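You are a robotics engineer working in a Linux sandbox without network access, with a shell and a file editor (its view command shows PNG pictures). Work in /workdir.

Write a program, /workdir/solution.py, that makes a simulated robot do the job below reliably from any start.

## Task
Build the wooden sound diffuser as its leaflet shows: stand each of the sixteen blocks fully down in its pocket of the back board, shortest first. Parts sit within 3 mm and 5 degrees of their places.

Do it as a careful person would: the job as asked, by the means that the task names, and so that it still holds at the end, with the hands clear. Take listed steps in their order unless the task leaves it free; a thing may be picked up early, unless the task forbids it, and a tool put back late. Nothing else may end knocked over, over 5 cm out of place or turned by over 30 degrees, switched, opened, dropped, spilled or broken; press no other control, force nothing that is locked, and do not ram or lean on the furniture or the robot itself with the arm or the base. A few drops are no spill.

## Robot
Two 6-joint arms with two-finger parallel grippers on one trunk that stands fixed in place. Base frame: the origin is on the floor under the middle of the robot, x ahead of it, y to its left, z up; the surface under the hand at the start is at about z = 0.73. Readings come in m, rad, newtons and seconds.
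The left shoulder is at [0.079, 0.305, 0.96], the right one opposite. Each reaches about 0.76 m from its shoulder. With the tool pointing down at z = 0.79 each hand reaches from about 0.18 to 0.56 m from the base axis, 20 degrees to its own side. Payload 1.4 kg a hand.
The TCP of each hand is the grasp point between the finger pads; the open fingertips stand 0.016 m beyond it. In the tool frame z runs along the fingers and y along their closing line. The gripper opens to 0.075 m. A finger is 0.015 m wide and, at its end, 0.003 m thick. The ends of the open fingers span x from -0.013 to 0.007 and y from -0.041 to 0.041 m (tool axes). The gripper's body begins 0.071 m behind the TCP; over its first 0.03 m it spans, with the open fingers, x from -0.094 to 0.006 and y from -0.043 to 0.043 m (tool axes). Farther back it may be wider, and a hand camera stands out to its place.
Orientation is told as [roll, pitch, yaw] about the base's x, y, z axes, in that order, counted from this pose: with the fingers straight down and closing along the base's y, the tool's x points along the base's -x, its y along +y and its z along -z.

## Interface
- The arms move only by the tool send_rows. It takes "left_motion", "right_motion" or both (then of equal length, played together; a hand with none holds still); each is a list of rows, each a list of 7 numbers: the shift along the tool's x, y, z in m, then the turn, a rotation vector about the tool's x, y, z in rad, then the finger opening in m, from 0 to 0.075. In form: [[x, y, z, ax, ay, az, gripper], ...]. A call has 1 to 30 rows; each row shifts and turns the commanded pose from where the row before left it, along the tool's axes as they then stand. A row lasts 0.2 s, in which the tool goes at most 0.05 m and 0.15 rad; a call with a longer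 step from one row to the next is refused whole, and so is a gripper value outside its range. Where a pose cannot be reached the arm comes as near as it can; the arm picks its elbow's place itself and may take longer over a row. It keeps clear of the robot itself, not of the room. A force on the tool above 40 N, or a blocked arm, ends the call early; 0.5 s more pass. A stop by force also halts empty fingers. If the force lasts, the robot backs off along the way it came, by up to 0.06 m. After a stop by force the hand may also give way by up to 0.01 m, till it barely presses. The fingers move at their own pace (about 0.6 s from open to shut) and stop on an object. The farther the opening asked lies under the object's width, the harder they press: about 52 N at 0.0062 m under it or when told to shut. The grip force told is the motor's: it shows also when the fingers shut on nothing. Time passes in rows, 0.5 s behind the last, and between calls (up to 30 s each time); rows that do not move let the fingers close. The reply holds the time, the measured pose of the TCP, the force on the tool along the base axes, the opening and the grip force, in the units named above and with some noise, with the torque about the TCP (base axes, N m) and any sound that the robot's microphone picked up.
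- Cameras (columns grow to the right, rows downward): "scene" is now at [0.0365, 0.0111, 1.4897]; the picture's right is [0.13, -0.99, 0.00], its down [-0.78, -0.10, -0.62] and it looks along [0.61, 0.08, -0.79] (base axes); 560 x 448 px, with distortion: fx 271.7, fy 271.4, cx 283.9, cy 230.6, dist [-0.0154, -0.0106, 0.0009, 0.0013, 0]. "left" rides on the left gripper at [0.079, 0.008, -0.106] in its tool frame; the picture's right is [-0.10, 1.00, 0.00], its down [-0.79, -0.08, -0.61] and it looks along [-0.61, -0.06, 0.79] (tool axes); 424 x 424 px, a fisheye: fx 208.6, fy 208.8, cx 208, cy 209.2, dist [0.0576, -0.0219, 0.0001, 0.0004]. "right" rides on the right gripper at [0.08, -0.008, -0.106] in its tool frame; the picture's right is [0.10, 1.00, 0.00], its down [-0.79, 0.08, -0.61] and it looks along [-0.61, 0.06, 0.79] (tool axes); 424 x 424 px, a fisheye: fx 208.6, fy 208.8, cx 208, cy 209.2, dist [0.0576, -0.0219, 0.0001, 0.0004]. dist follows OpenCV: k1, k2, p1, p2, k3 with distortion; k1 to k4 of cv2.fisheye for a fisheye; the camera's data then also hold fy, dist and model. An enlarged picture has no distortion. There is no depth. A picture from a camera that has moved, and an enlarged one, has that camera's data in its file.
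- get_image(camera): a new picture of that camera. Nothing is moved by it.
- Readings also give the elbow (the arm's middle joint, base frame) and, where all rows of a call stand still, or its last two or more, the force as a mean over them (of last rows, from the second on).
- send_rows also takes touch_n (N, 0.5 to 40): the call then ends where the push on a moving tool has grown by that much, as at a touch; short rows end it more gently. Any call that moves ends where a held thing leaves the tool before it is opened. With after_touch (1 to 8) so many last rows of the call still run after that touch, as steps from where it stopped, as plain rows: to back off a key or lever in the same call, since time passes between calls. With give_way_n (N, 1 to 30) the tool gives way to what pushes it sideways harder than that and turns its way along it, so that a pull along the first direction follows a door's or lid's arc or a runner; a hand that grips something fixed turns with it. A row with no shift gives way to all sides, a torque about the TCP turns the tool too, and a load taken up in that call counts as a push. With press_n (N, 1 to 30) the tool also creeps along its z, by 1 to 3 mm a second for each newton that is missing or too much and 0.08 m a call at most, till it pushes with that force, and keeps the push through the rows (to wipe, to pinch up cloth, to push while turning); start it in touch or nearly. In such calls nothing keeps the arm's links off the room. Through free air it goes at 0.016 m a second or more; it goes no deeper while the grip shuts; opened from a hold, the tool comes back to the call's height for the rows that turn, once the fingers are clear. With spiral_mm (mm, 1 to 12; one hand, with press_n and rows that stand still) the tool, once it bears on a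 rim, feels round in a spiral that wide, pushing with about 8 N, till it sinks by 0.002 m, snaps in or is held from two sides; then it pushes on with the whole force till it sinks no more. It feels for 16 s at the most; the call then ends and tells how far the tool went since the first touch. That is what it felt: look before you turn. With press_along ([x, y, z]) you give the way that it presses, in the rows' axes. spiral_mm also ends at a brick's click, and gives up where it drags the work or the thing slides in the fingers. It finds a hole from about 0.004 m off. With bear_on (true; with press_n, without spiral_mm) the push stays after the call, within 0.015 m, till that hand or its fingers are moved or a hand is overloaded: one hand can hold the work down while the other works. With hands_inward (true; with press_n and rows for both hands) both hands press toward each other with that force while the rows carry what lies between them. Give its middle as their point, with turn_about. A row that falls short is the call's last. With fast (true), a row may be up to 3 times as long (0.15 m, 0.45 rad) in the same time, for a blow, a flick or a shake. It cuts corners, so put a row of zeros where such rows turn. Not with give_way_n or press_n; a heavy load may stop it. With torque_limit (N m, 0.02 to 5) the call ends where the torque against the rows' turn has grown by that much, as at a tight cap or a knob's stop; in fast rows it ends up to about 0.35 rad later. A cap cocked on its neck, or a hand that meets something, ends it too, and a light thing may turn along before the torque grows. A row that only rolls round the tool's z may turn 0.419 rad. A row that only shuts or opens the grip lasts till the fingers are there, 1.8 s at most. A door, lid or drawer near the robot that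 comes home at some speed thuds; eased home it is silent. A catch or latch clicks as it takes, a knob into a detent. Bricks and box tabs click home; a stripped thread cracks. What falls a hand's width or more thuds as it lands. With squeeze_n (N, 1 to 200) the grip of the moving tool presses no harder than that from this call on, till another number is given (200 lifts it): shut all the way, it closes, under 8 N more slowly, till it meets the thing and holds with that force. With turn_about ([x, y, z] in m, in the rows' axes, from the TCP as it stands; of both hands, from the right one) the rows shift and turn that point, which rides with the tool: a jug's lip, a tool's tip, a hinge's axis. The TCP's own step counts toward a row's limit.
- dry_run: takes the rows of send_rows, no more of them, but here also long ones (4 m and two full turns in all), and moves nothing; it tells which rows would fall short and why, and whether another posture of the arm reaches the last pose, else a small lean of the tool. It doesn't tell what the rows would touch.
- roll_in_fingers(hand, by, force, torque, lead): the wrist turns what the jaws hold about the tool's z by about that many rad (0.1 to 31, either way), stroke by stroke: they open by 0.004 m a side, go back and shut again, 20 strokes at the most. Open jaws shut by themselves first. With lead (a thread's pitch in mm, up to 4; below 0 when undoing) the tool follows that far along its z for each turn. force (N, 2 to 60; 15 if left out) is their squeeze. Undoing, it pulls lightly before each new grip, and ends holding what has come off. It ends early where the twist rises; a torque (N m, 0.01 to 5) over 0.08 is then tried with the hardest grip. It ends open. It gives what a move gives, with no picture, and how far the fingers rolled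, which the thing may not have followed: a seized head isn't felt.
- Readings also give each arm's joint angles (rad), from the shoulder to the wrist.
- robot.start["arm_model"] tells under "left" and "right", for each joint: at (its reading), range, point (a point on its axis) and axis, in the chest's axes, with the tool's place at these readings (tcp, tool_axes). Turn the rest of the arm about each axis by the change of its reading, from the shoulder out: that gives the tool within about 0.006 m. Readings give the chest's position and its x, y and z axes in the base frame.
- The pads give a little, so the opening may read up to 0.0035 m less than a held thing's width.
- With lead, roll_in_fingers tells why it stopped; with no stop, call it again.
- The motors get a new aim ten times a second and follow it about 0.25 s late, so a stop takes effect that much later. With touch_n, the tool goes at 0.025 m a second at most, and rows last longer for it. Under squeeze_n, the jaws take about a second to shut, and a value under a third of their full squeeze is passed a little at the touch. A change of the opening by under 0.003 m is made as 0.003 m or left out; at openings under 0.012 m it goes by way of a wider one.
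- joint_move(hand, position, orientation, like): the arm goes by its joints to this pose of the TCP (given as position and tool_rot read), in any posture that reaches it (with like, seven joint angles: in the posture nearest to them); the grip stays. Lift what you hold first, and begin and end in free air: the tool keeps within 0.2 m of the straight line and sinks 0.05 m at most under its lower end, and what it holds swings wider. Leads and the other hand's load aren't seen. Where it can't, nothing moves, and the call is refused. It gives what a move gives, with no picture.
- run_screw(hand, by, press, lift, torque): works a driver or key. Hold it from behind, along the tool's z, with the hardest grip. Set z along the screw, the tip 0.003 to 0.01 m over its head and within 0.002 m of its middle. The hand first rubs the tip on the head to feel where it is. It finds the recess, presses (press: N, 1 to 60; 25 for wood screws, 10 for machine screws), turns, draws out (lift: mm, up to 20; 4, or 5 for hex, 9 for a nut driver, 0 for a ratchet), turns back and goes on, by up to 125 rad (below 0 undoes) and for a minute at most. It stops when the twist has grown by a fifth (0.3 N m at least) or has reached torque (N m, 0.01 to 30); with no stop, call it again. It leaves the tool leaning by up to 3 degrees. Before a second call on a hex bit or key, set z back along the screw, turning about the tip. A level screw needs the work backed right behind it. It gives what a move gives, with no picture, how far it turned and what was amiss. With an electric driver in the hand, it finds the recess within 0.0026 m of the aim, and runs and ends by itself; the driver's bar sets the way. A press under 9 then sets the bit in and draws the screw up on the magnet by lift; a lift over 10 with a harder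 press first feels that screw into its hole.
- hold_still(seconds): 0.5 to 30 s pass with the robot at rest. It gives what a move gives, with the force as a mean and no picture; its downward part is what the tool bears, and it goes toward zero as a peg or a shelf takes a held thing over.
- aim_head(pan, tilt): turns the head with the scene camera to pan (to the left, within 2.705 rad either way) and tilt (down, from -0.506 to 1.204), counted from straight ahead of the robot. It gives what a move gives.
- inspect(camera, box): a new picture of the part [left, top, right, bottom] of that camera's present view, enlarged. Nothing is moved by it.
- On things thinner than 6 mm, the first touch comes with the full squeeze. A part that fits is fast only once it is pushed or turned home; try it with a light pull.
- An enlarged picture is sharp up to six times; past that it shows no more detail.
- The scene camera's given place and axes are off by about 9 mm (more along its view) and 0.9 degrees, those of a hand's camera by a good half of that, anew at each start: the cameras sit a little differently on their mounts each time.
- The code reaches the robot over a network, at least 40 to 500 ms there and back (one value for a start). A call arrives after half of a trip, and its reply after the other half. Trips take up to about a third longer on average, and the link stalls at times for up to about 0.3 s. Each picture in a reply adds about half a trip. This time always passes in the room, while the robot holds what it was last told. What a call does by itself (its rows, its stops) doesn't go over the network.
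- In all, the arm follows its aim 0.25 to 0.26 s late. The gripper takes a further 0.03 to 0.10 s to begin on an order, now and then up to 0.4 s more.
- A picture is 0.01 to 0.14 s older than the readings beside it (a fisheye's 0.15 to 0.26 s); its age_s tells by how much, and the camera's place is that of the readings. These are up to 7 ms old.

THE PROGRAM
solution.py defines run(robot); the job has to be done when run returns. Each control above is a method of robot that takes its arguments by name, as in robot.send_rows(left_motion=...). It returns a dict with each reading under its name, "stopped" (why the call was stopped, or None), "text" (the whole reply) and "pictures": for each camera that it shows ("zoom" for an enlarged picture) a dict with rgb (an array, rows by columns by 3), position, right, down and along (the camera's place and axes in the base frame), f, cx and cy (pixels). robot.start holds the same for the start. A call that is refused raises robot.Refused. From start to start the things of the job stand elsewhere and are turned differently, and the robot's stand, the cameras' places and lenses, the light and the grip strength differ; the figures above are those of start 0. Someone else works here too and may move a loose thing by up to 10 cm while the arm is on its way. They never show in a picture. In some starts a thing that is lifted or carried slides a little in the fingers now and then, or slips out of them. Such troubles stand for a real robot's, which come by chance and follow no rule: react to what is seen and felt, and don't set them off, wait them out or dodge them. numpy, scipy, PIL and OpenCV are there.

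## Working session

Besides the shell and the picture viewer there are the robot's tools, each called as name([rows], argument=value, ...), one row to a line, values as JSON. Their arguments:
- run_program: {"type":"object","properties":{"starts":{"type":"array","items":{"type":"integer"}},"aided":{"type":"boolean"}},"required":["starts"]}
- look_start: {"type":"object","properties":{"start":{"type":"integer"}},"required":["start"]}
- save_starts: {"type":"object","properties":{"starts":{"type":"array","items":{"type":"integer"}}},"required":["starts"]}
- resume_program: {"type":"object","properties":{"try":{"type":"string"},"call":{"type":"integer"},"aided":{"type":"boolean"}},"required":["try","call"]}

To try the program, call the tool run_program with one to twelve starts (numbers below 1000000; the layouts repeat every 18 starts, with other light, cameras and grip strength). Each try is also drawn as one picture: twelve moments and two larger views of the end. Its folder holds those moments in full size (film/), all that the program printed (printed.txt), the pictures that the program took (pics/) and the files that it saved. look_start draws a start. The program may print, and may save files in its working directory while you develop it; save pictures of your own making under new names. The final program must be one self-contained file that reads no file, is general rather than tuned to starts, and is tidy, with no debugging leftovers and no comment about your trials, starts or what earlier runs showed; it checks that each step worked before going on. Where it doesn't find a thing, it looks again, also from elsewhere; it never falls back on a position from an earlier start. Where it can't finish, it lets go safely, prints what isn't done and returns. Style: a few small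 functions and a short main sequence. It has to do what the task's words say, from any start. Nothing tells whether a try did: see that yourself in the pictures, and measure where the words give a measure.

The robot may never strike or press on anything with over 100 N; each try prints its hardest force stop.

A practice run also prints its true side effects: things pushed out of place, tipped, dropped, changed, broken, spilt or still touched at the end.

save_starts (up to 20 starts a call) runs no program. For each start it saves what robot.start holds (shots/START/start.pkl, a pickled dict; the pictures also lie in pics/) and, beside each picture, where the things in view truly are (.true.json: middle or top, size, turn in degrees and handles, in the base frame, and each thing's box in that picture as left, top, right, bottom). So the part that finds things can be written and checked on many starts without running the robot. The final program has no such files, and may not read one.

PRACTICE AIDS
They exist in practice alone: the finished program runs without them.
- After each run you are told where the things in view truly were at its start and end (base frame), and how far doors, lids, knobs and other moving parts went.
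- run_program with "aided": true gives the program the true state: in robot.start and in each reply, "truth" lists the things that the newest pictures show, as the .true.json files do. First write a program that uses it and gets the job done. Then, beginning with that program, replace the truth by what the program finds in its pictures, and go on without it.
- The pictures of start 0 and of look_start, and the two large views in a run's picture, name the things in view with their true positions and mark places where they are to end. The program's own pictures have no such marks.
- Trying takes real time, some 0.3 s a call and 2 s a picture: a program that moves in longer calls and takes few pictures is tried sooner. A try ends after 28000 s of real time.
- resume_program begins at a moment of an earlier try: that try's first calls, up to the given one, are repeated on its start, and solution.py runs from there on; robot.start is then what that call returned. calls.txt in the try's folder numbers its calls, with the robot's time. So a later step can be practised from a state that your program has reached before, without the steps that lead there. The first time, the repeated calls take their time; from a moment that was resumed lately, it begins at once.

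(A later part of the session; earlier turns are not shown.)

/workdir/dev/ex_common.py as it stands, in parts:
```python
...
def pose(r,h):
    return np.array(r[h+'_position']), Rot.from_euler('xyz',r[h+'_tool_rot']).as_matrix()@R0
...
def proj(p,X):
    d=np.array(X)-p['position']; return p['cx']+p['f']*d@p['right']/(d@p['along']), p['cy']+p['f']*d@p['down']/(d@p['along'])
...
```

```bash
cd /workdir; cat > dev/grip.py <<'EOF'
import sys; sys.path.insert(0,'dev')
from ex_common import *
import cv2
L=pickle.load(open('runs/003_start0/log.pkl','rb'))
ims=[]
for tag,h,p,R,d in L:
    if tag=='picgrip':
        pic=d['pic']; q,Q=pose(d['last'],h)
        im=(255*(pic['rgb']/255.)**0.55).astype(np.uint8).copy()
        for ax,c in zip(np.eye(3),[(255,0,0),(0,255,0),(0,0,255)]):
            cv2.line(im,tuple(map(int,proj(pic,q))),tuple(map(int,proj(pic,q+Q@ax*0.05))),c,1)
        ims.append(im); print(np.round(Q.T@(pic['position']-q),2))
W=np.vstack([np.hstack(ims[:3]),np.hstack(ims[3:])]); cv2.imwrite('dev/z.png',W[...,::-1])
EOF
python3 dev/grip.py
```

```text
[-0.48  0.2  -0.52]
[ 0.18  0.48 -0.52]
[-0.1   0.58 -0.21]
[-0.58 -0.09 -0.21]
[-0.58 -0.1  -0.21]
[-0.11  0.57 -0.21]
```

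View /workdir/dev/z.png

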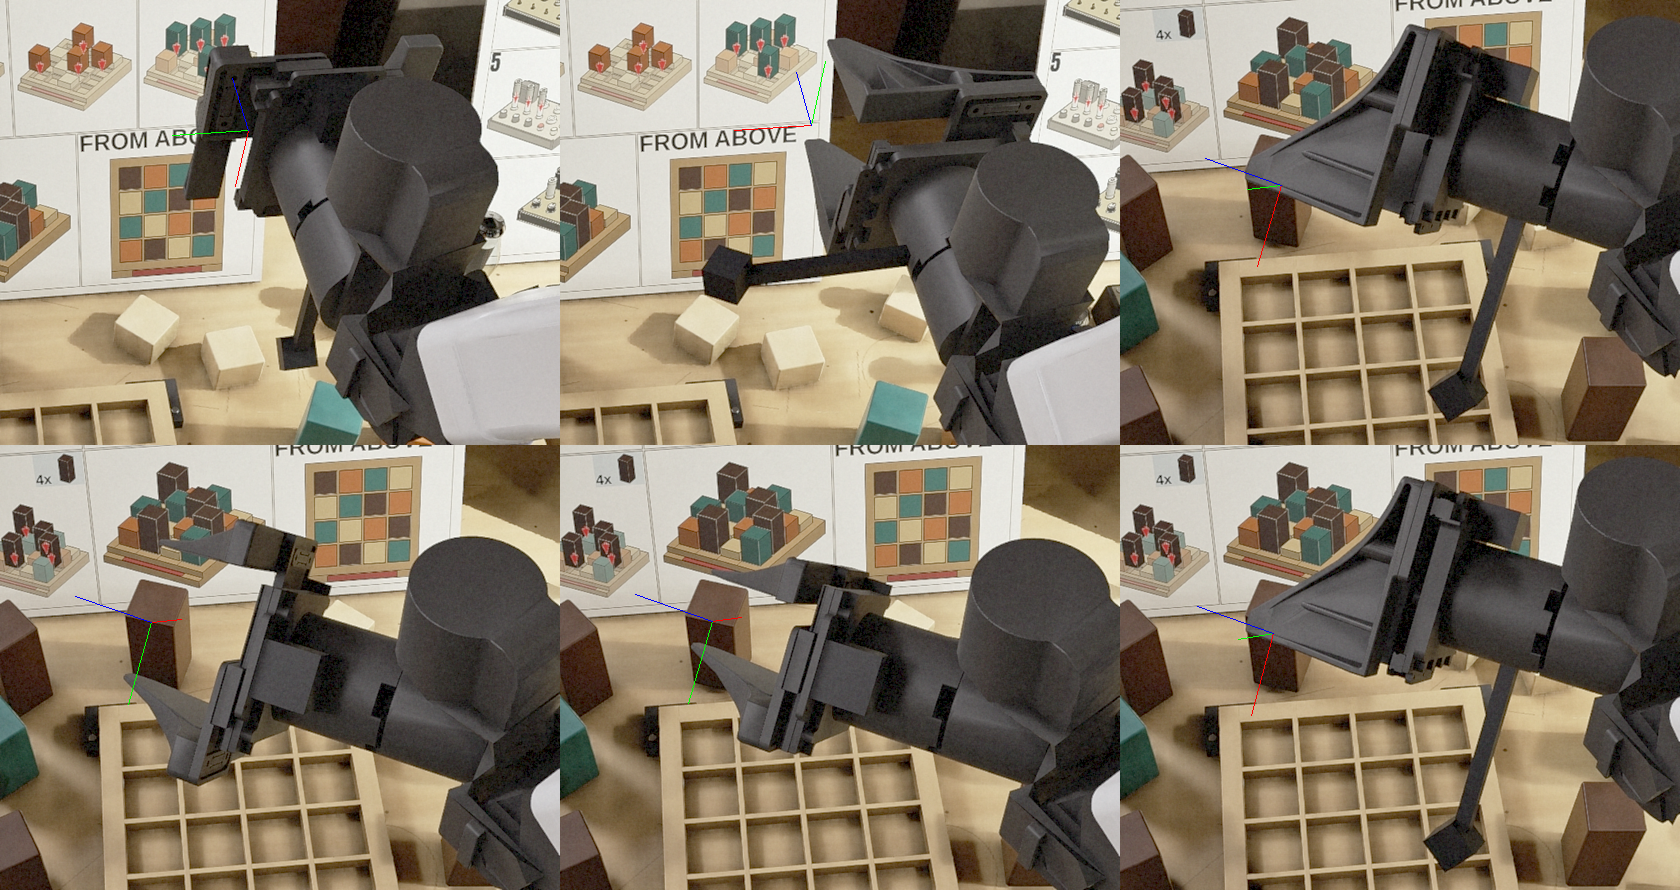

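```bash
cd /workdir; cat > dev/grip2.py <<'EOF'
import sys; sys.path.insert(0,'dev')
from ex_common import *
import cv2
L=[x for x in pickle.load(open('runs/003_start0/log.pkl','rb')) if x[0]=='picgrip']
def rect(i,fn,ur,vr):
    tag,h,p,R,d=L[i]; pic=d['pic']; q,Q=pose(d['last'],h)
    im=(255*(pic['rgb']/255.)**0.55).astype(np.uint8)
    s=3.2
    U,V=np.meshgrid(np.arange(ur[0],ur[1],1/s),np.arange(vr[0],vr[1],1/s))
    X=fn(U/1e3,V/1e3)@Q.T+q
    u,v=proj(pic,X); o=cv2.remap(im,u.astype(np.float32),v.astype(np.float32),cv2.INTER_CUBIC)
    for a in range(-200,200,20):
        if ur[0]<=a<ur[1]: x=int((a-ur[0])*s); cv2.line(o,(x,0),(x,o.shape[0]),(0,200,255),1); cv2.putText(o,str(a),(x,12),0,.4,(255,0,0))
        if vr[0]<=a<vr[1]: x=int((a-vr[0])*s); cv2.line(o,(0,x),(o.shape[1],x),(0,200,255),1); cv2.putText(o,str(a),(0,x),0,.4,(255,0,0))
    return o
a=rect(5,lambda u,v:np.stack([v,0*u+0.02,u],-1),(-160,40),(-120,120))
b=rect(3,lambda u,v:np.stack([0*u-0.02,v,u],-1),(-160,40),(-120,120))
cv2.imwrite('dev/z.png',np.hstack([a,b])[...,::-1])
EOF
python3 dev/grip2.py
```

```text
(no output)
```

View /workdir/dev/z.png

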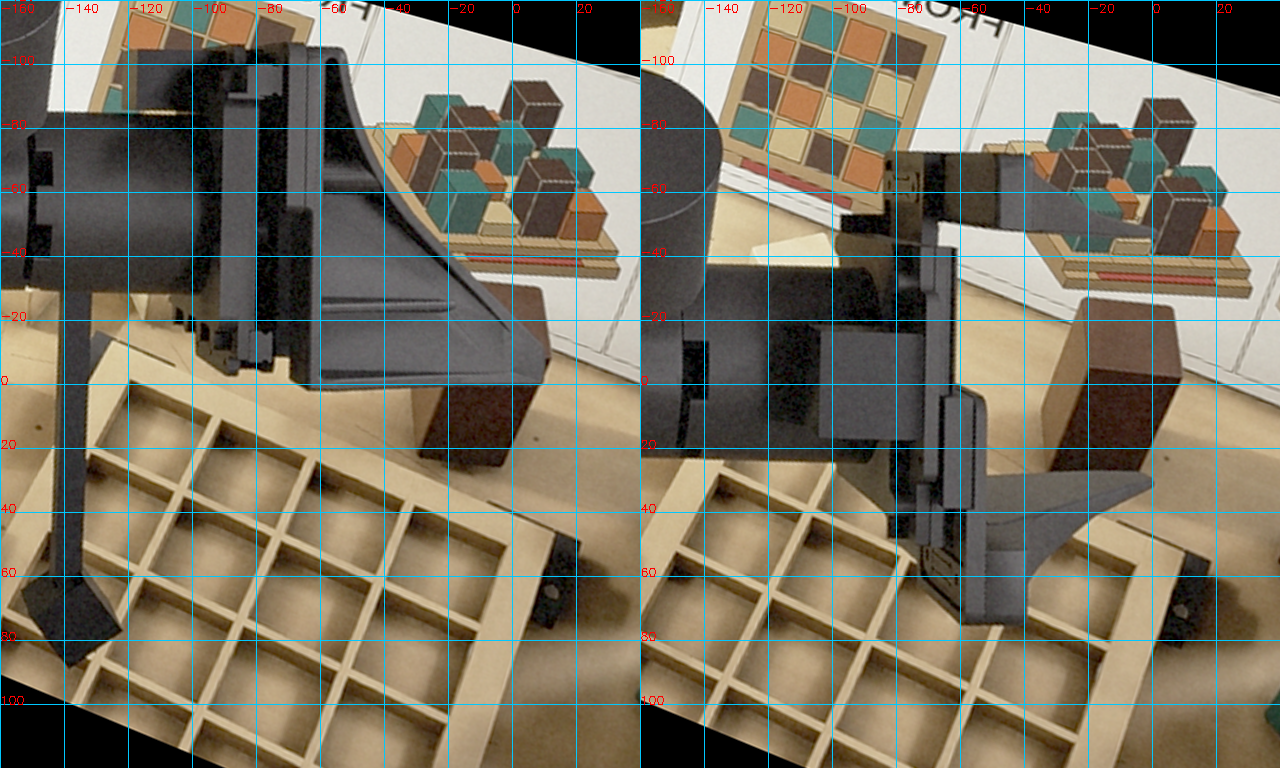

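```bash
cd /workdir; cat > dev/kin.py <<'EOF'
import numpy as np
from scipy.spatial.transform import Rotation as Rot
J=[0,1,3,4,5,6]
def T(R=np.eye(3),p=(0,0,0)):
    M=np.eye(4); M[:3,:3]=R; M[:3,3]=p; return M
class Kin:
    def __init__(s,start,h):
        m=start['arm_model'][h]
        s.at=np.array(m['at'])[J]; s.rng=np.array(m['range'])[J]; s.pt=np.array(m['point'])[J]+start['chest position']; s.ax=np.array(m['axis'])[J]
        s.ax/=np.linalg.norm(s.ax,axis=1)[:,None]
        s.tool=T(Rot.from_matrix(np.array(m['tool_axes']).T).as_matrix(),np.array(m['tcp'])+start['chest position'])
    def fk(s,q):
        M=np.eye(4); Jc=[]
        for a,p,d in zip(s.ax,s.pt,q-s.at):
            Jc.append((M[:3,:3]@a,M[:3,:3]@p+M[:3,3]))
            R=Rot.from_rotvec(a*d).as_matrix(); M=M@T(R,p-R@p)
        M=M@s.tool
        return M,np.array([[*np.cross(a,M[:3,3]-p),*a] for a,p in Jc]).T
    def ik(s,G,q):
        q=np.array(q,float)
        for i in range(30):
            M,Jc=s.fk(q); e=np.r_[G[:3,3]-M[:3,3],Rot.from_matrix(G[:3,:3]@M[:3,:3].T).as_rotvec()]
            if np.abs(e).max()<1e-7: break
            q+=np.linalg.solve(Jc.T@Jc+1e-6*np.eye(6),Jc.T@e)
        return q
EOF
cat > dev/a1.py <<'EOF'
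import sys; sys.path.insert(0,'dev')
from ex_common import *
from kin import *
np.set_printoptions(precision=4,suppress=True,linewidth=200)
st=pickle.load(open('shots/0/start.pkl','rb'))
K={h:Kin(st,h) for h in('left','right')}
for h in K:
    M,_=K[h].fk(np.zeros(6)); k=K[h]
    M=np.eye(4)
    for a,p,d in zip(k.ax,k.pt,np.array([0,0,np.pi/2,np.pi/2,np.pi/2,0])-k.at):
        print(h,M[:3,:3]@a,M[:3,:3]@p+M[:3,3]); R=Rot.from_rotvec(a*d).as_matrix(); M=M@T(R,p-R@p)
    print(M@k.tool)
for tag,h,p,R,d in pickle.load(open('runs/003_start0/log.pkl','rb')):
    if 'pic' in d or h=='left': continue
    q=np.array(d[h+'_joint angles'])[J]; P,Q=pose(d,h)
    qm=K[h].ik(T(Q,P),q); qc=K[h].ik(T(R,p),q)
    if tag in('view','hold','lean','yaw','down') or d['time']<30: print(tag,np.round((qm-q)*1e3,1),np.round((qm-qc)*1e3,1),d[h+'_force'])
EOF
python3 dev/a1.py
```

```text
left [ 0.  0. -1.] [0.0601 0.2999 0.919 ]
left [0. 1. 0.] [0.0801 0.2999 0.9599]
left [0. 1. 0.] [0.0801 0.2999 1.2239]
left [0. 1. 0.] [0.3251 0.2999 1.2839]
left [1. 0. 0.] [0.3646 0.2999 1.2099]
left [-0.0001  0.0001  1.    ] [0.3251 0.2999 1.1746]
[[-1.     -0.0001  0.      0.2811]
 [-0.0001  1.     -0.0001  0.2999]
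 [-0.     -0.0001 -1.      1.0436]
 [ 0.      0.      0.      1.    ]]
right [0. 0. 1.] [ 0.0601 -0.3001  0.919 ]
right [0. 1. 0.] [ 0.0801 -0.3     0.9599]
right [ 0.  1. -0.] [ 0.0801 -0.3001  1.2239]
right [ 0.  1. -0.] [ 0.3251 -0.3001  1.2839]
right [-1.  0. -0.] [ 0.3646 -0.3001  1.2099]
right [ 0.0001 -0.     -1.    ] [ 0.3251 -0.3001  1.1746]
[[-1.     -0.      0.0001  0.281 ]
 [-0.      1.     -0.     -0.3001]
 [-0.0001 -0.     -1.      1.0436]
 [ 0.      0.      0.      1.    ]]
 [ 1.9  0.9 -1.7  1.2  1.7  1.8] [ -9.8  11.  -16.1  61.4 -34.5 -21.4] [2.7, 1.4, 0.8]
 [ 0.9 -1.   1.7  0.2 -1.3 -0.3] [  5.9 -14.   -9.5  20.5  -8.1  11.6] [0.0, 1.3, 1.4]
 [ 0.  -0.5 -1.2  2.2  0.7 -0.8] [  8.4 -13.3 -14.2  13.   10.4 -14.6] [-0.2, 0.0, 2.3]
 [ 0.4 -0.4  1.4  0.5 -0.3 -0.2] [ -9.   17.3  18.1 -19.8   4.7  10.4] [-0.6, -0.6, -2.1]
 [-0.1 -1.2 -0.2  1.9 -0.9 -0.3] [ -5.2   8.3 -13.7  22.9  -7.6  12. ] [2.8, 0.5, -0.8]
 [-0.3 -0.6  0.  -0.1 -1.5 -0.4] [-5.5  9.  -9.5  8.9 -8.2 10. ] [1.2, 0.0, -0.7]
 [ 1.  -0.8  0.7 -0.1  2.7  1. ] [  7.6 -13.1  17.4  19.6   8.7 -13.4] [-2.2, -0.8, 1.3]
down [ 0.3  1.7 -1.1  0.3  0.3  1.2] [ -2.6 -14.8 -11.5  44.3  -8.  -12.1] [0.9, 0.5, -0.1]
hold [ 0.  -0.4  0.1  0.6 -0.3 -1. ] [ -2.9 -15.   -9.4   9.6  -8.7 -12.3] [0.0, -0.1, 0.6]
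hold [ 0.1 -0.6  0.8  0.1 -0.3 -0.9] [ -2.8 -15.1  -8.7   9.1  -8.6 -12.2] [1.0, 0.3, 1.7]
hold [ 0.2 -0.2  0.9  0.5 -0.8 -0.7] [ -2.7 -14.8  -8.6   9.5  -9.2 -12. ] [0.1, -0.1, 2.0]
hold [ 0.3 -0.4  1.5 -0.  -0.8 -0.5] [ -2.6 -14.9  -7.9   9.   -9.2 -11.8] [-0.4, 0.1, 1.7]
hold [ 0.2  0.1  0.2  1.2  0.5 -0.1] [-0.7 -7.5 -5.3  7.2 -7.9 -8.3] [-0.4, 0.3, 1.4]
yaw [-0.1 -0.3  1.1  0.5  0.4  1.6] [-0.5 -6.4 -7.  11.3 -3.   8.9] [0.4, -0.3, 0.8]
yaw [ 0.4  0.7  0.8 -1.2 -0.7  0.4] [ -1.4  -4.1 -10.   12.3   1.1  13.3] [0.7, -0.2, 0.6]
yaw [-0.4  2.  -3.7  1.6 -0.3  0.8] [  0.3  -1.5 -14.9  14.8   6.6  15.3] [1.4, 0.8, 0.3]
yaw [ 0.5  2.6 -4.3  3.4  1.4  2.8] [ -1.4  -2.2 -13.    9.9   1.2  -3.3] [1.4, 0.9, 0.9]
yaw [ 0.   2.1 -2.9  2.1 -1.3 -1. ] [ -2.4  -4.1  -9.    3.9  -4.6 -17.7] [0.2, 0.4, 0.6]
yaw [-0.7 -1.1 -0.4 -0.2 -0.6 -1. ] [ -1.6  -6.7  -3.9  -3.2  -9.  -19.3] [-0.1, -1.0, 1.1]
lean [ 1.2  1.5 -2.2  2.3  1.3  0.6] [ -3.9   5.3 -19.   20.9 -13.4  -8.7] [2.9, 1.0, 0.9]
lean [-0.4 -0.3 -0.2 -0.3 -0.2  0.7] [ -7.7  14.6 -10.1  15.  -16.3  -9.5] [3.2, 2.5, 0.2]
lean [-0.5 -0.5  0.7 -0.2 -0.4 -0.5] [-11.1  25.1  -3.9  10.7 -18.9 -11.5] [3.3, 1.9, -0.2]
lean [-0.8 -1.7  0.3  0.   0.  -0.7] [ -7.1  13.2  18.5 -21.7  -7.  -10.9] [0.3, -0.1, -1.5]
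lean [-0.6 -0.6 -0.6 -1.1 -1.5 -0.2] [ -3.7   3.2  28.6 -25.5   2.8  -9.6] [-1.3, -0.7, -0.5]
lean [-1.   0.6 -0.3  2.2  0.5  0.7] [  0.1  -7.   25.3 -23.9  13.1  -7.6] [-1.8, -2.1, -0.9]
view [-0.4 -0.  -1.7  0.8 -0.8 -0.3] [  0.7 -10.6 -11.1   8.8   9.8  -8.6] [0.8, 0.2, 0.9]
view [ 0.2 -0.9  1.1  0.4  0.6  0.1] [  6.  -19.7   0.3   4.3   9.9   8.9] [-1.6, -0.2, 1.1]
view [ 0.1  0.2 -0.7  1.7 -0.5 -0. ] [ -6.3 -16.2  -9.4  14.1 -15.   -7.7] [1.4, -0.1, 1.5]
view [ 1.   0.3 -1.4  1.6 -1.1  0.8] [ 10.  -13.7 -13.3  12.6  13.9  10.4] [1.2, 1.6, 1.3]
view [ 0.4  1.1 -4.   1.   1.2  0.6] [ -3.3 -17.3  -4.    0.7  -7.6  -8.3] [0.6, -0.9, 1.3]
view [-1.1 -0.6 -0.2 -0.6 -2.   1. ] [  6.3  -9.9 -10.5   3.3  -6.8 -16.3] [0.1, 0.7, 2.2]
view [ 0.3  1.6 -3.7  2.5  0.2  0.7] [ -4.9  15.6  20.9 -10.  -12.    9.1] [6.4, 4.1, -0.1]
view [-0.3  2.1 -3.5  1.7 -0.3 -1.7] [ 2.1  4.7 -7.4  5.4 10.6  5.2] [2.3, 1.5, 0.6]
view [ 0.  -0.8  1.4 -1.6  0.  -0.2] [ -4.  -16.1  -7.2   5.   -8.2 -15.7] [-0.4, -0.2, 0.5]
view [ 1.1  1.3 -0.8  0.9  0.6 -0.3] [ -1.8 -15.3 -10.2   8.9  -7.8 -13.6] [0.4, 0.4, 2.2]
```

```bash
cd /workdir; cat > dev/a2.py <<'EOF'
import sys; sys.path.insert(0,'dev')
from ex_common import *
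import cv2
L=[x for x in pickle.load(open('runs/003_start0/log.pkl','rb')) if x[0]=='picboard']
ims=[(255*(x[4]['pic']['rgb']/255.)**0.7).astype(np.uint8) for x in L]
print(L[0][4]['pic']['f'])
cv2.imwrite('dev/z.png',np.vstack([np.hstack(ims[:4]),np.hstack(ims[4:8])])[...,::-1])
import json
p=json.load(open('runs/002_start0/pics/004_zoom.json')); p={k:np.array(v) for k,v in p.items()}
im=cv2.imread('runs/002_start0/pics/004_zoom.png'); im=(255*(im/255.)**0.7).astype(np.uint8)
s=4;U,V=np.meshgrid(np.arange(100,-180,-1/s),np.arange(560,280,-1/s))
u,v=proj(p,np.stack([V/1e3,U/1e3,0*U+0.755],-1)); o=cv2.remap(im,u.astype(np.float32),v.astype(np.float32),cv2.INTER_CUBIC)
cv2.imwrite('dev/z2.png',o)
EOF
python3 dev/a2.py
```

```text
274.4
```

View /workdir/dev/z.png

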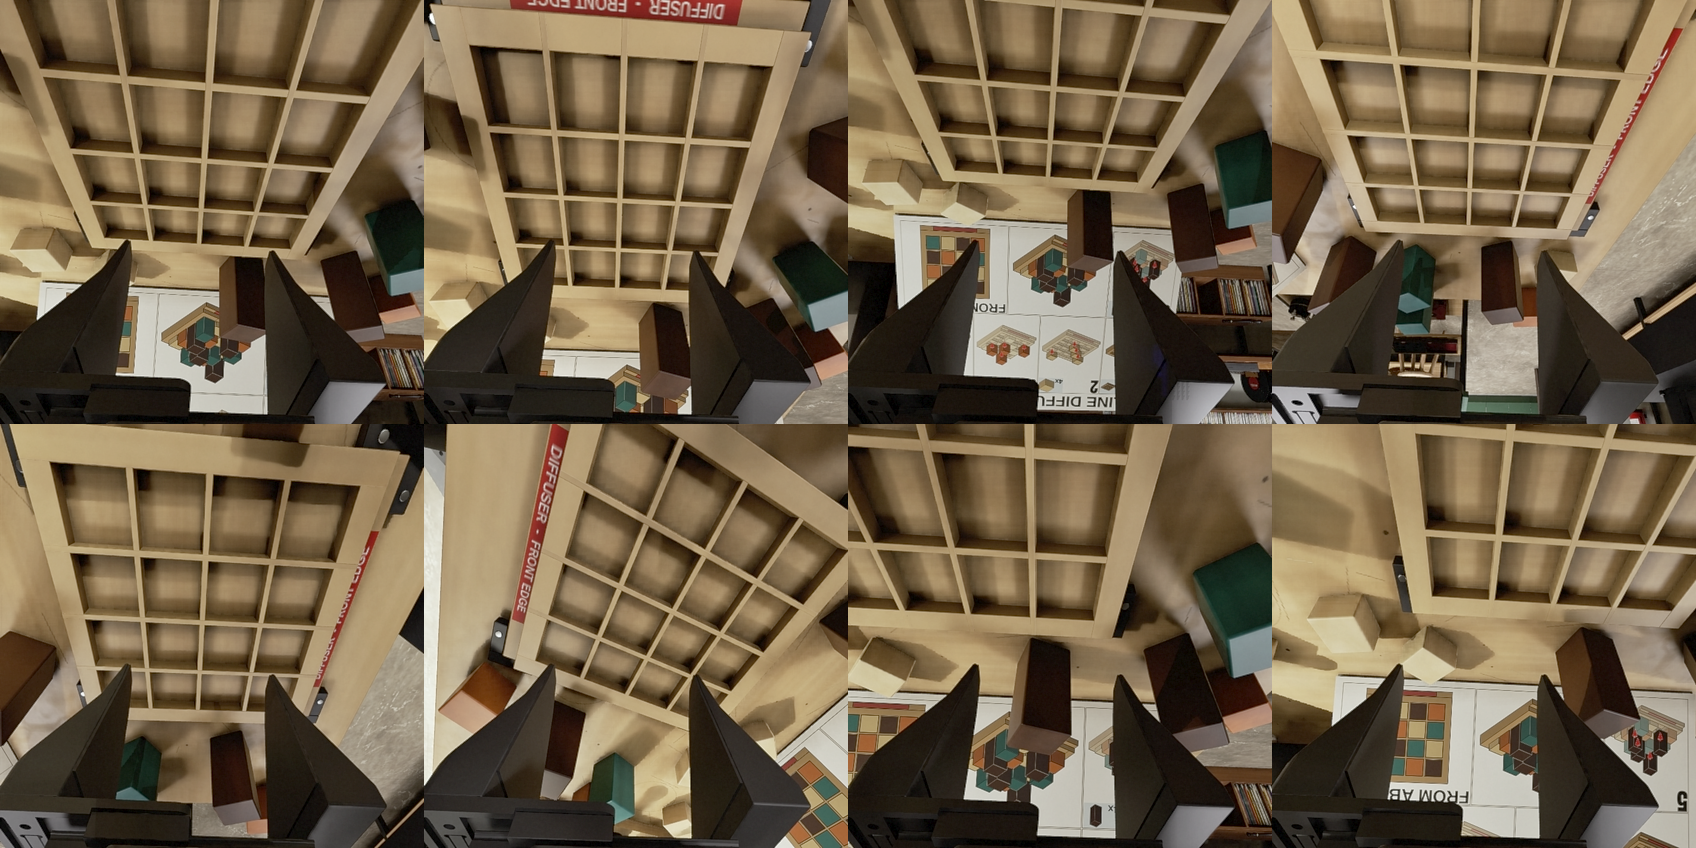

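View /workdir/dev/z2.png

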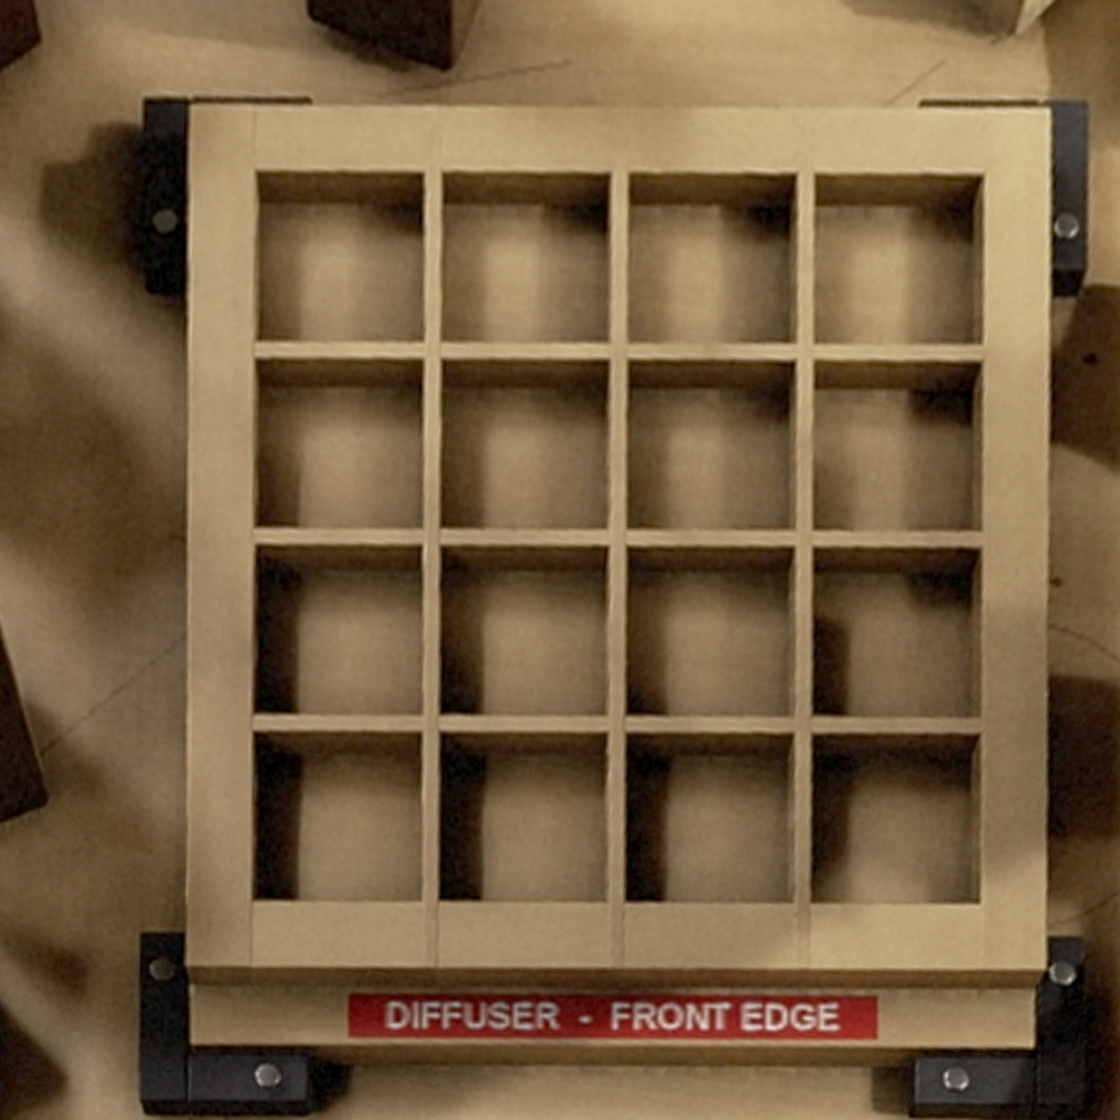

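```bash
cd /workdir; cat > dev/vis0.py <<'EOF'
import numpy as np, cv2, itertools
from scipy.spatial.transform import Rotation as Rot
np.set_printoptions(precision=4,suppress=True,linewidth=200)
def frame(p=(0,0,0),R=np.eye(3)):
    M=np.eye(4); M[:3,:3]=R; M[:3,3]=p; return M
def twist(v): return frame(v[:3],Rot.from_rotvec(v[3:]).as_matrix())
def untwist(M): return np.r_[M[:3,3],Rot.from_matrix(M[:3,:3]).as_rotvec()]
def apply(M,P): return P@M[:3,:3].T+M[:3,3]
inv=np.linalg.inv
def yawed(p,a): return twist(np.r_[p,0,0,a])
class View:
    def __init__(s,pic):
        s.raw=pic['rgb']; s.rgb=cv2.GaussianBlur(pic['rgb'].astype(np.float32),(0,0),0.7)
        s.f=pic['f']; s.c=np.array([pic['cx'],pic['cy']])
        s.pose=frame(pic['position'],Rot.from_matrix(np.column_stack([pic['right'],pic['down'],pic['along']])).as_matrix())
    def px(s,P): return s.c+s.f*P[...,:2]/np.maximum(P[...,2:],1e-3)
    def sample(s,uv):
        u=uv.reshape(len(uv),-1,2).astype(np.float32)
        return cv2.remap(s.rgb,u,None,cv2.INTER_LINEAR,borderMode=cv2.BORDER_REPLICATE).reshape(*uv.shape[:-1],3)
def box_edges(half):
    C=np.array(list(itertools.product((-1,1),repeat=3)))
    return np.array([(a,b) for a,b in itertools.combinations(C,2) if (a!=b).sum()==1])*half
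def square(c,h,z):
    P=np.array([(-h,-h,z),(h,-h,z),(h,h,z),(-h,h,z)])+[*c,0]
    return np.stack([P,np.roll(P,-1,0)],1)
def pieces(E,n):
    t=(np.arange(n)[:,None]+[0.15,0.85])/n
    return (E[:,None,None,0]+t[None,:,:,None]*(E[:,None,None,1]-E[:,None,None,0])).reshape(-1,2,3)
def hidden(P,boxes):
    out=np.zeros(P.shape[:-1],bool)
    for M,half in boxes:
        o=inv(M)[:3,3]; d=P@M[:3,:3]+1e-12
        a,b=(-half-o)/d,(half-o)/d
        near,far=np.minimum(a,b).max(-1),np.maximum(a,b).min(-1)
        out|=(near<far)&(near<1)&(far>0)
    return out
FINGER=[(0.016,0.002,-0.013,0.004),(0.002,-0.016,-0.033,0.010),(-0.016,-0.03,-0.053,0.018),(-0.03,-0.045,-0.08,0.032),(-0.045,-0.07,-0.097,0.036)]
def hand_boxes(gap):
    B=[(frame([(x+0.008)/2,s*(gap+t)/2,(z0+z1)/2]),np.array([0.008-x,t,z0-z1])/2) for z0,z1,x,t in FINGER for s in(-1,1)]
    return B+[(frame([-0.044,0,-0.085]),np.array([0.052,0.045,0.025]))]
def measure(v,Pc,reach,sign=None):
    uv=v.px(Pc); t=uv[:,1]-uv[:,0]; n=np.stack([-t[:,1],t[:,0]],1)/np.linalg.norm(t,axis=1)[:,None]
    r=int(np.ceil(reach))+2; off=np.arange(-r,r+1)
    base=uv[:,None,0]+np.linspace(0,1,7)[None,:,None]*t[:,None]
    prof=v.sample(base[:,:,None]+off[None,None,:,None]*n[:,None,None]).mean(1)
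    g=(prof[:,2:]-prof[:,:-2])/np.sqrt(prof[:,2:]+prof[:,:-2]+30)
    s=np.linalg.norm(g,axis=2); off=off[1:-1]
    if sign is not None: s=np.where(g.sum(2)*sign[:,None]>=0,s,0.1*s)
    peak=(s[:,1:-1]>=s[:,:-2])&(s[:,1:-1]>s[:,2:])
    sc=peak*np.minimum(s[:,1:-1],2+0.2*s[:,1:-1])*np.exp(-0.5*(off[1:-1]/(0.6*reach))**2)
    k=sc.argmax(1)+1; i=np.arange(len(k)); a,b,c=s[i,k-1],s[i,k],s[i,k+1]
    d=off[k]+np.clip(0.5*(a-c)/np.minimum(a-2*b+c,-1e-6),-.5,.5)
    return n,uv.mean(1)+d[:,None]*n,b*(sc.max(1)>0)
def visible(v,Pc,boxes):
    uv=v.px(Pc); H,W=v.rgb.shape[:2]
    return ((uv>3)&(uv<[W-4,H-4])&(Pc[...,2:]>0.02)).all((1,2))&~hidden(Pc,boxes).any(1)&(np.linalg.norm(uv[:,1]-uv[:,0],axis=1)>1.5)
def fit(v,P,M,boxes,sig,reaches,sign=None,own=[]):
    M0=M
    for reach in reaches:
        ok=visible(v,apply(M,P),boxes+[(M@B,h) for B,h in own])
        if ok.sum()<4: return M,0,0
        n,tg,st=measure(v,apply(M,P[ok]),reach,None if sign is None else sign[ok]); Q=P[ok].mean(1)
        for it in range(4):
            Pc=apply(M,Q); r=((tg-v.px(Pc))*n).sum(1)
            a=np.c_[n,-(n*Pc[:,:2]).sum(1)/Pc[:,2]]*v.f/Pc[:,2:]@M[:3,:3]
            J=np.c_[a,np.cross(Q,a)]; sd=max(0.5,reach/4)
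            w=np.minimum(st/1.0,1)**2/sd**2/(1+(r/sd)**2/2)
            W=np.diag(1/np.array(sig)**2)
            M=M@twist(np.linalg.solve(J.T*w@J+W,J.T@(w*r)+W@untwist(inv(M)@M0)))
    return M,((np.abs(r)<1.0)&(st>0.4)).mean(),ok.sum()
def draw(v,items,sc=2):
    im=cv2.resize((255*(v.raw/255.)**0.7).astype(np.uint8),None,fx=sc,fy=sc,interpolation=cv2.INTER_CUBIC)
    for Pc,col in items:
        for a,b in (v.px(Pc)+0.5)*sc-0.5: cv2.line(im,tuple((a*16).astype(int)),tuple((b*16).astype(int)),col,1,cv2.LINE_AA,4)
    return im[...,::-1]
def board_model(pitch=0.046,w=0.042,outer=0.106):
    E=np.concatenate([square(((i-1.5)*pitch,(j-1.5)*pitch),w/2,0) for i in range(4) for j in range(4)])
    P=np.concatenate([pieces(E,3),pieces(square((0,0),outer,0),12)])
    return P,np.r_[np.ones(len(E)*3),np.zeros(48)]
def truth_boxes(things): return [(yawed(t['centre'],np.radians(t['yaw'])),np.array(t['size'])/2) for t in things]
EOF
cat > dev/a3.py <<'EOF'
import sys,json,pickle; sys.path.insert(0,'dev')
from vis0 import *
from PIL import Image
from ex_common import pose
def load(f):
    p=json.load(open(f+'.json')); p['rgb']=np.array(Image.open(f+'.png').convert('RGB')); return View(p)
TB=truth_boxes(json.load(open('shots/0/pics/000_scene.true.json'))['things'])
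v=load('runs/002_start0/pics/006_zoom')
P=np.concatenate([apply(M,pieces(box_edges(h),2)) for M,h in TB])
M,q,n=fit(v,P,inv(v.pose),[],[.01]*3+[.02]*3,[8,6,4,3,2,2],own=[(M,h-0.0007) for M,h in TB]); print(q,n,untwist(inv(M)@inv(v.pose)), inv(M)[:3,3]-v.pose[:3,3])
cam=inv(M)
ims=[draw(v,[(apply(M,P)[visible(v,apply(M,P),[(M@B,h-.0007) for B,h in TB])],(0,255,0))],1.5)]
v=load('runs/002_start0/pics/004_zoom')
for pitch in(0.045,0.046,0.047):
    BP,sg=board_model(pitch,pitch-0.004,pitch*2+0.014)
    B=yawed([0.4265,-0.0545,0.754],0)
    M,q,n=fit(v,BP,inv(v.pose)@B,[],[.01]*3+[.03]*3,[8,6,4,3,2,2],sg); print(pitch,q,n,untwist(cam@M))
ims.append(draw(v,[(apply(M,BP),(0,255,0))],1.5))
cv2.imwrite('dev/z.png',np.hstack(ims))
EOF
python3 dev/a3.py
```

```text
0.75 280 [ 0.0051  0.0039 -0.0221  0.0013  0.0036  0.0054] [ 0.0104  0.0022 -0.0222]
0.045 1.0 240 [ 0.4207 -0.0477  0.7554  0.0013  0.0007  0.0011]
0.046 0.9958333333333333 240 [ 0.4286 -0.0486  0.7407  0.0016  0.001   0.0012]
0.047 0.9666666666666667 240 [ 0.4367 -0.0495  0.7258  0.0021  0.0006  0.0014]
```

View /workdir/dev/z.png

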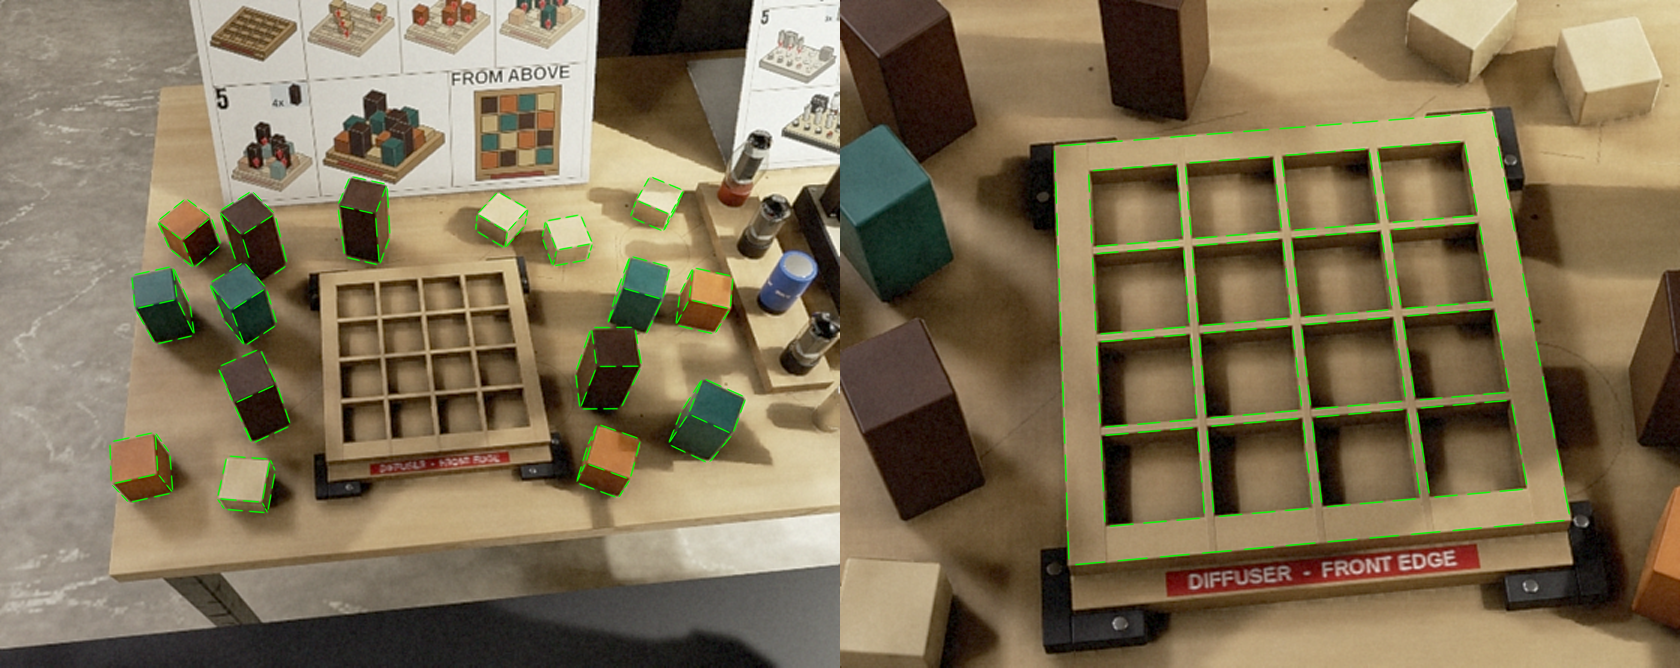

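```bash
cd /workdir; cat > dev/a4.py <<'EOF'
import sys,json,pickle; sys.path.insert(0,'dev')
from vis0 import *
from ex_common import pose
TB=truth_boxes(json.load(open('shots/0/pics/000_scene.true.json'))['things'])
L=[x for x in pickle.load(open('runs/003_start0/log.pkl','rb')) if x[0]=='picboard']
B=yawed([0.4212,-0.0477,0.754],0.001)
BP,sg=board_model(0.045,0.041,0.104)
ims=[]; res=[]
for tag,h,p,R,d in L:
    v=View(d['pic']); q,Q=pose(d['last'],h); tool=frame(q,Q)
    boxes=[(inv(v.pose)@tool@M,hh+0.005) for M,hh in hand_boxes(0.075)]+[(inv(v.pose)@M,hh+.004) for M,hh in TB]
    best=None
    for dx,dy in itertools.product((-.012,0,.012),repeat=2):
        M,qq,n=fit(v,BP,inv(v.pose)@B@frame([dx,dy,0]),boxes,[.02]*3+[.1]*3,[20,14,10,8,6,4,3,2,2],sg)
        if best is None or qq>best[1]: best=M,qq,n
    M,qq,n=best
    cam=B@inv(M); true_tool=cam@inv(v.pose)@tool
    print(round(qq,2),n,'tool err mm',(true_tool[:3,3]-q)*1e3,'deg',Rot.from_matrix(true_tool[:3,:3]@Q.T).as_rotvec(degrees=True),'cam',(cam-v.pose)[:3,3]*1e3, untwist(inv(tool)@v.pose))
    res.append((d['last'],true_tool,tool))
    ok=visible(v,apply(M,BP),boxes); nn,tg,st=measure(v,apply(M,BP[ok]),2,sg[ok]); Qm=BP[ok].mean(1)
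    ray=np.c_[(tg-v.c)/v.f,np.ones(len(tg))]@M[:3,:3]; o=inv(M)[:3,3]; X=o+ray*(-o[2]/ray[:,2:])
    t=BP[ok,1]-BP[ok,0]; t/=np.linalg.norm(t,axis=1)[:,None]; out=np.c_[t[:,1],-t[:,0],0*t[:,0]]
    e=((X-Qm)*out).sum(1)*1e3; s=sg[ok]>0; facing=((o-Qm)*out).sum(1)<0
    print('   rim outward mm: far wall',np.median(e[s&facing]).round(2),'near',np.median(e[s&~facing]).round(2),'outer',np.median(e[~s]).round(2))
    F=pieces(square((-.0225,-.0225),0.0205,-0.012),1)
    PB=np.concatenate([apply(Mb,box_edges(hh)) for Mb,hh in TB]); PB=apply(inv(cam),PB); PB=PB[(PB[...,2]>.05).all(1)]
    ims.append(draw(v,[(apply(M,BP[ok]),(0,255,0)),(apply(M,F),(255,0,0)),(PB,(0,200,255))]+[(apply(inv(v.pose)@tool@Mb,box_edges(hh)),(255,255,0)) for Mb,hh in hand_boxes(.075)[:8]],2))
pickle.dump(res,open('dev/cal0.pkl','wb'))
cv2.imwrite('dev/z.png',np.hstack([ims[1],ims[4]]))
EOF
python3 dev/a4.py
```

```text
1.0 183 tool err mm [-5.467  -2.7859 -2.7977] deg [ 0.6731  1.5122 -1.7279] cam [-3.7943 -0.2708  0.0551] [ 0.0797 -0.0086 -0.1063 -0.5342 -0.4849  1.4155]
   rim outward mm: far wall 0.02 near 0.0 outer 0.03
0.99 193 tool err mm [-4.1776 -0.339   1.9807] deg [ 0.122   1.3876 -2.2148] cam [-1.8681  2.5494  3.9175] [ 0.0798 -0.0083 -0.1065 -0.5341 -0.4837  1.4155]
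   rim outward mm: far wall -0.02 near 0.01 outer 0.03
1.0 170 tool err mm [-5.716  -3.2784 -5.8481] deg [ 1.0085  1.6039 -1.0963] cam [-4.688  -1.6226 -2.4799] [ 0.0799 -0.0083 -0.1063 -0.5339 -0.4845  1.4152]
   rim outward mm: far wall -0.03 near -0.0 outer 0.1
1.0 189 tool err mm [ -4.6639 -12.3646  -1.3356] deg [-0.6021  2.6972 -1.7265] cam [ -4.5524 -11.775   -0.4534] [ 0.0803 -0.0076 -0.1068 -0.5336 -0.4838  1.4139]
   rim outward mm: far wall 0.03 near 0.04 outer -0.01
1.0 193 tool err mm [ -3.0247 -13.0751   0.2735] deg [-0.5209  1.99   -2.4143] cam [ -2.808  -12.4022   0.7814] [ 0.0802 -0.0074 -0.1068 -0.5339 -0.4847  1.4139]
   rim outward mm: far wall 0.01 near 0.01 outer 0.02
1.0 188 tool err mm [3.0025 1.7812 1.6026] deg [ 0.0968  1.1142 -2.0832] cam [7.6263 2.8865 2.4085] [ 0.079  -0.0083 -0.1065 -0.5341 -0.4844  1.4145]
   rim outward mm: far wall -0.01 near -0.05 outer -0.04
0.99 100 tool err mm [-4.9862 -2.8576 -4.4027] deg [ 0.7113  1.6481 -1.9145] cam [-2.9464 -0.2038 -1.3604] [ 0.0796 -0.0086 -0.1067 -0.5354 -0.4835  1.4144]
   rim outward mm: far wall 0.01 near 0.05 outer 0.01
0.99 108 tool err mm [-6.4711  0.4938 -2.5506] deg [ 1.0707  1.5212 -1.6744] cam [-4.6774  2.3529  0.2854] [ 0.0801 -0.0082 -0.1067 -0.5343 -0.4852  1.4155]
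   rim outward mm: far wall 0.03 near 0.06 outer 0.01
0.99 207 tool err mm [-6.0457 -2.4161 -1.9378] deg [ 0.9562  1.604  -1.7798] cam [-4.2856 -0.19    1.0141] [ 0.0795 -0.0082 -0.1068 -0.5334 -0.4837  1.4158]
   rim outward mm: far wall -0.07 near -0.02 outer 0.0
0.99 181 tool err mm [-5.3251 -3.2398 -2.7465] deg [ 0.8269  1.6116 -1.7347] cam [-3.5413 -0.945   0.2356] [ 0.0795 -0.0084 -0.1069 -0.5345 -0.4834  1.4159]
   rim outward mm: far wall 0.0 near 0.02 outer 0.01
```

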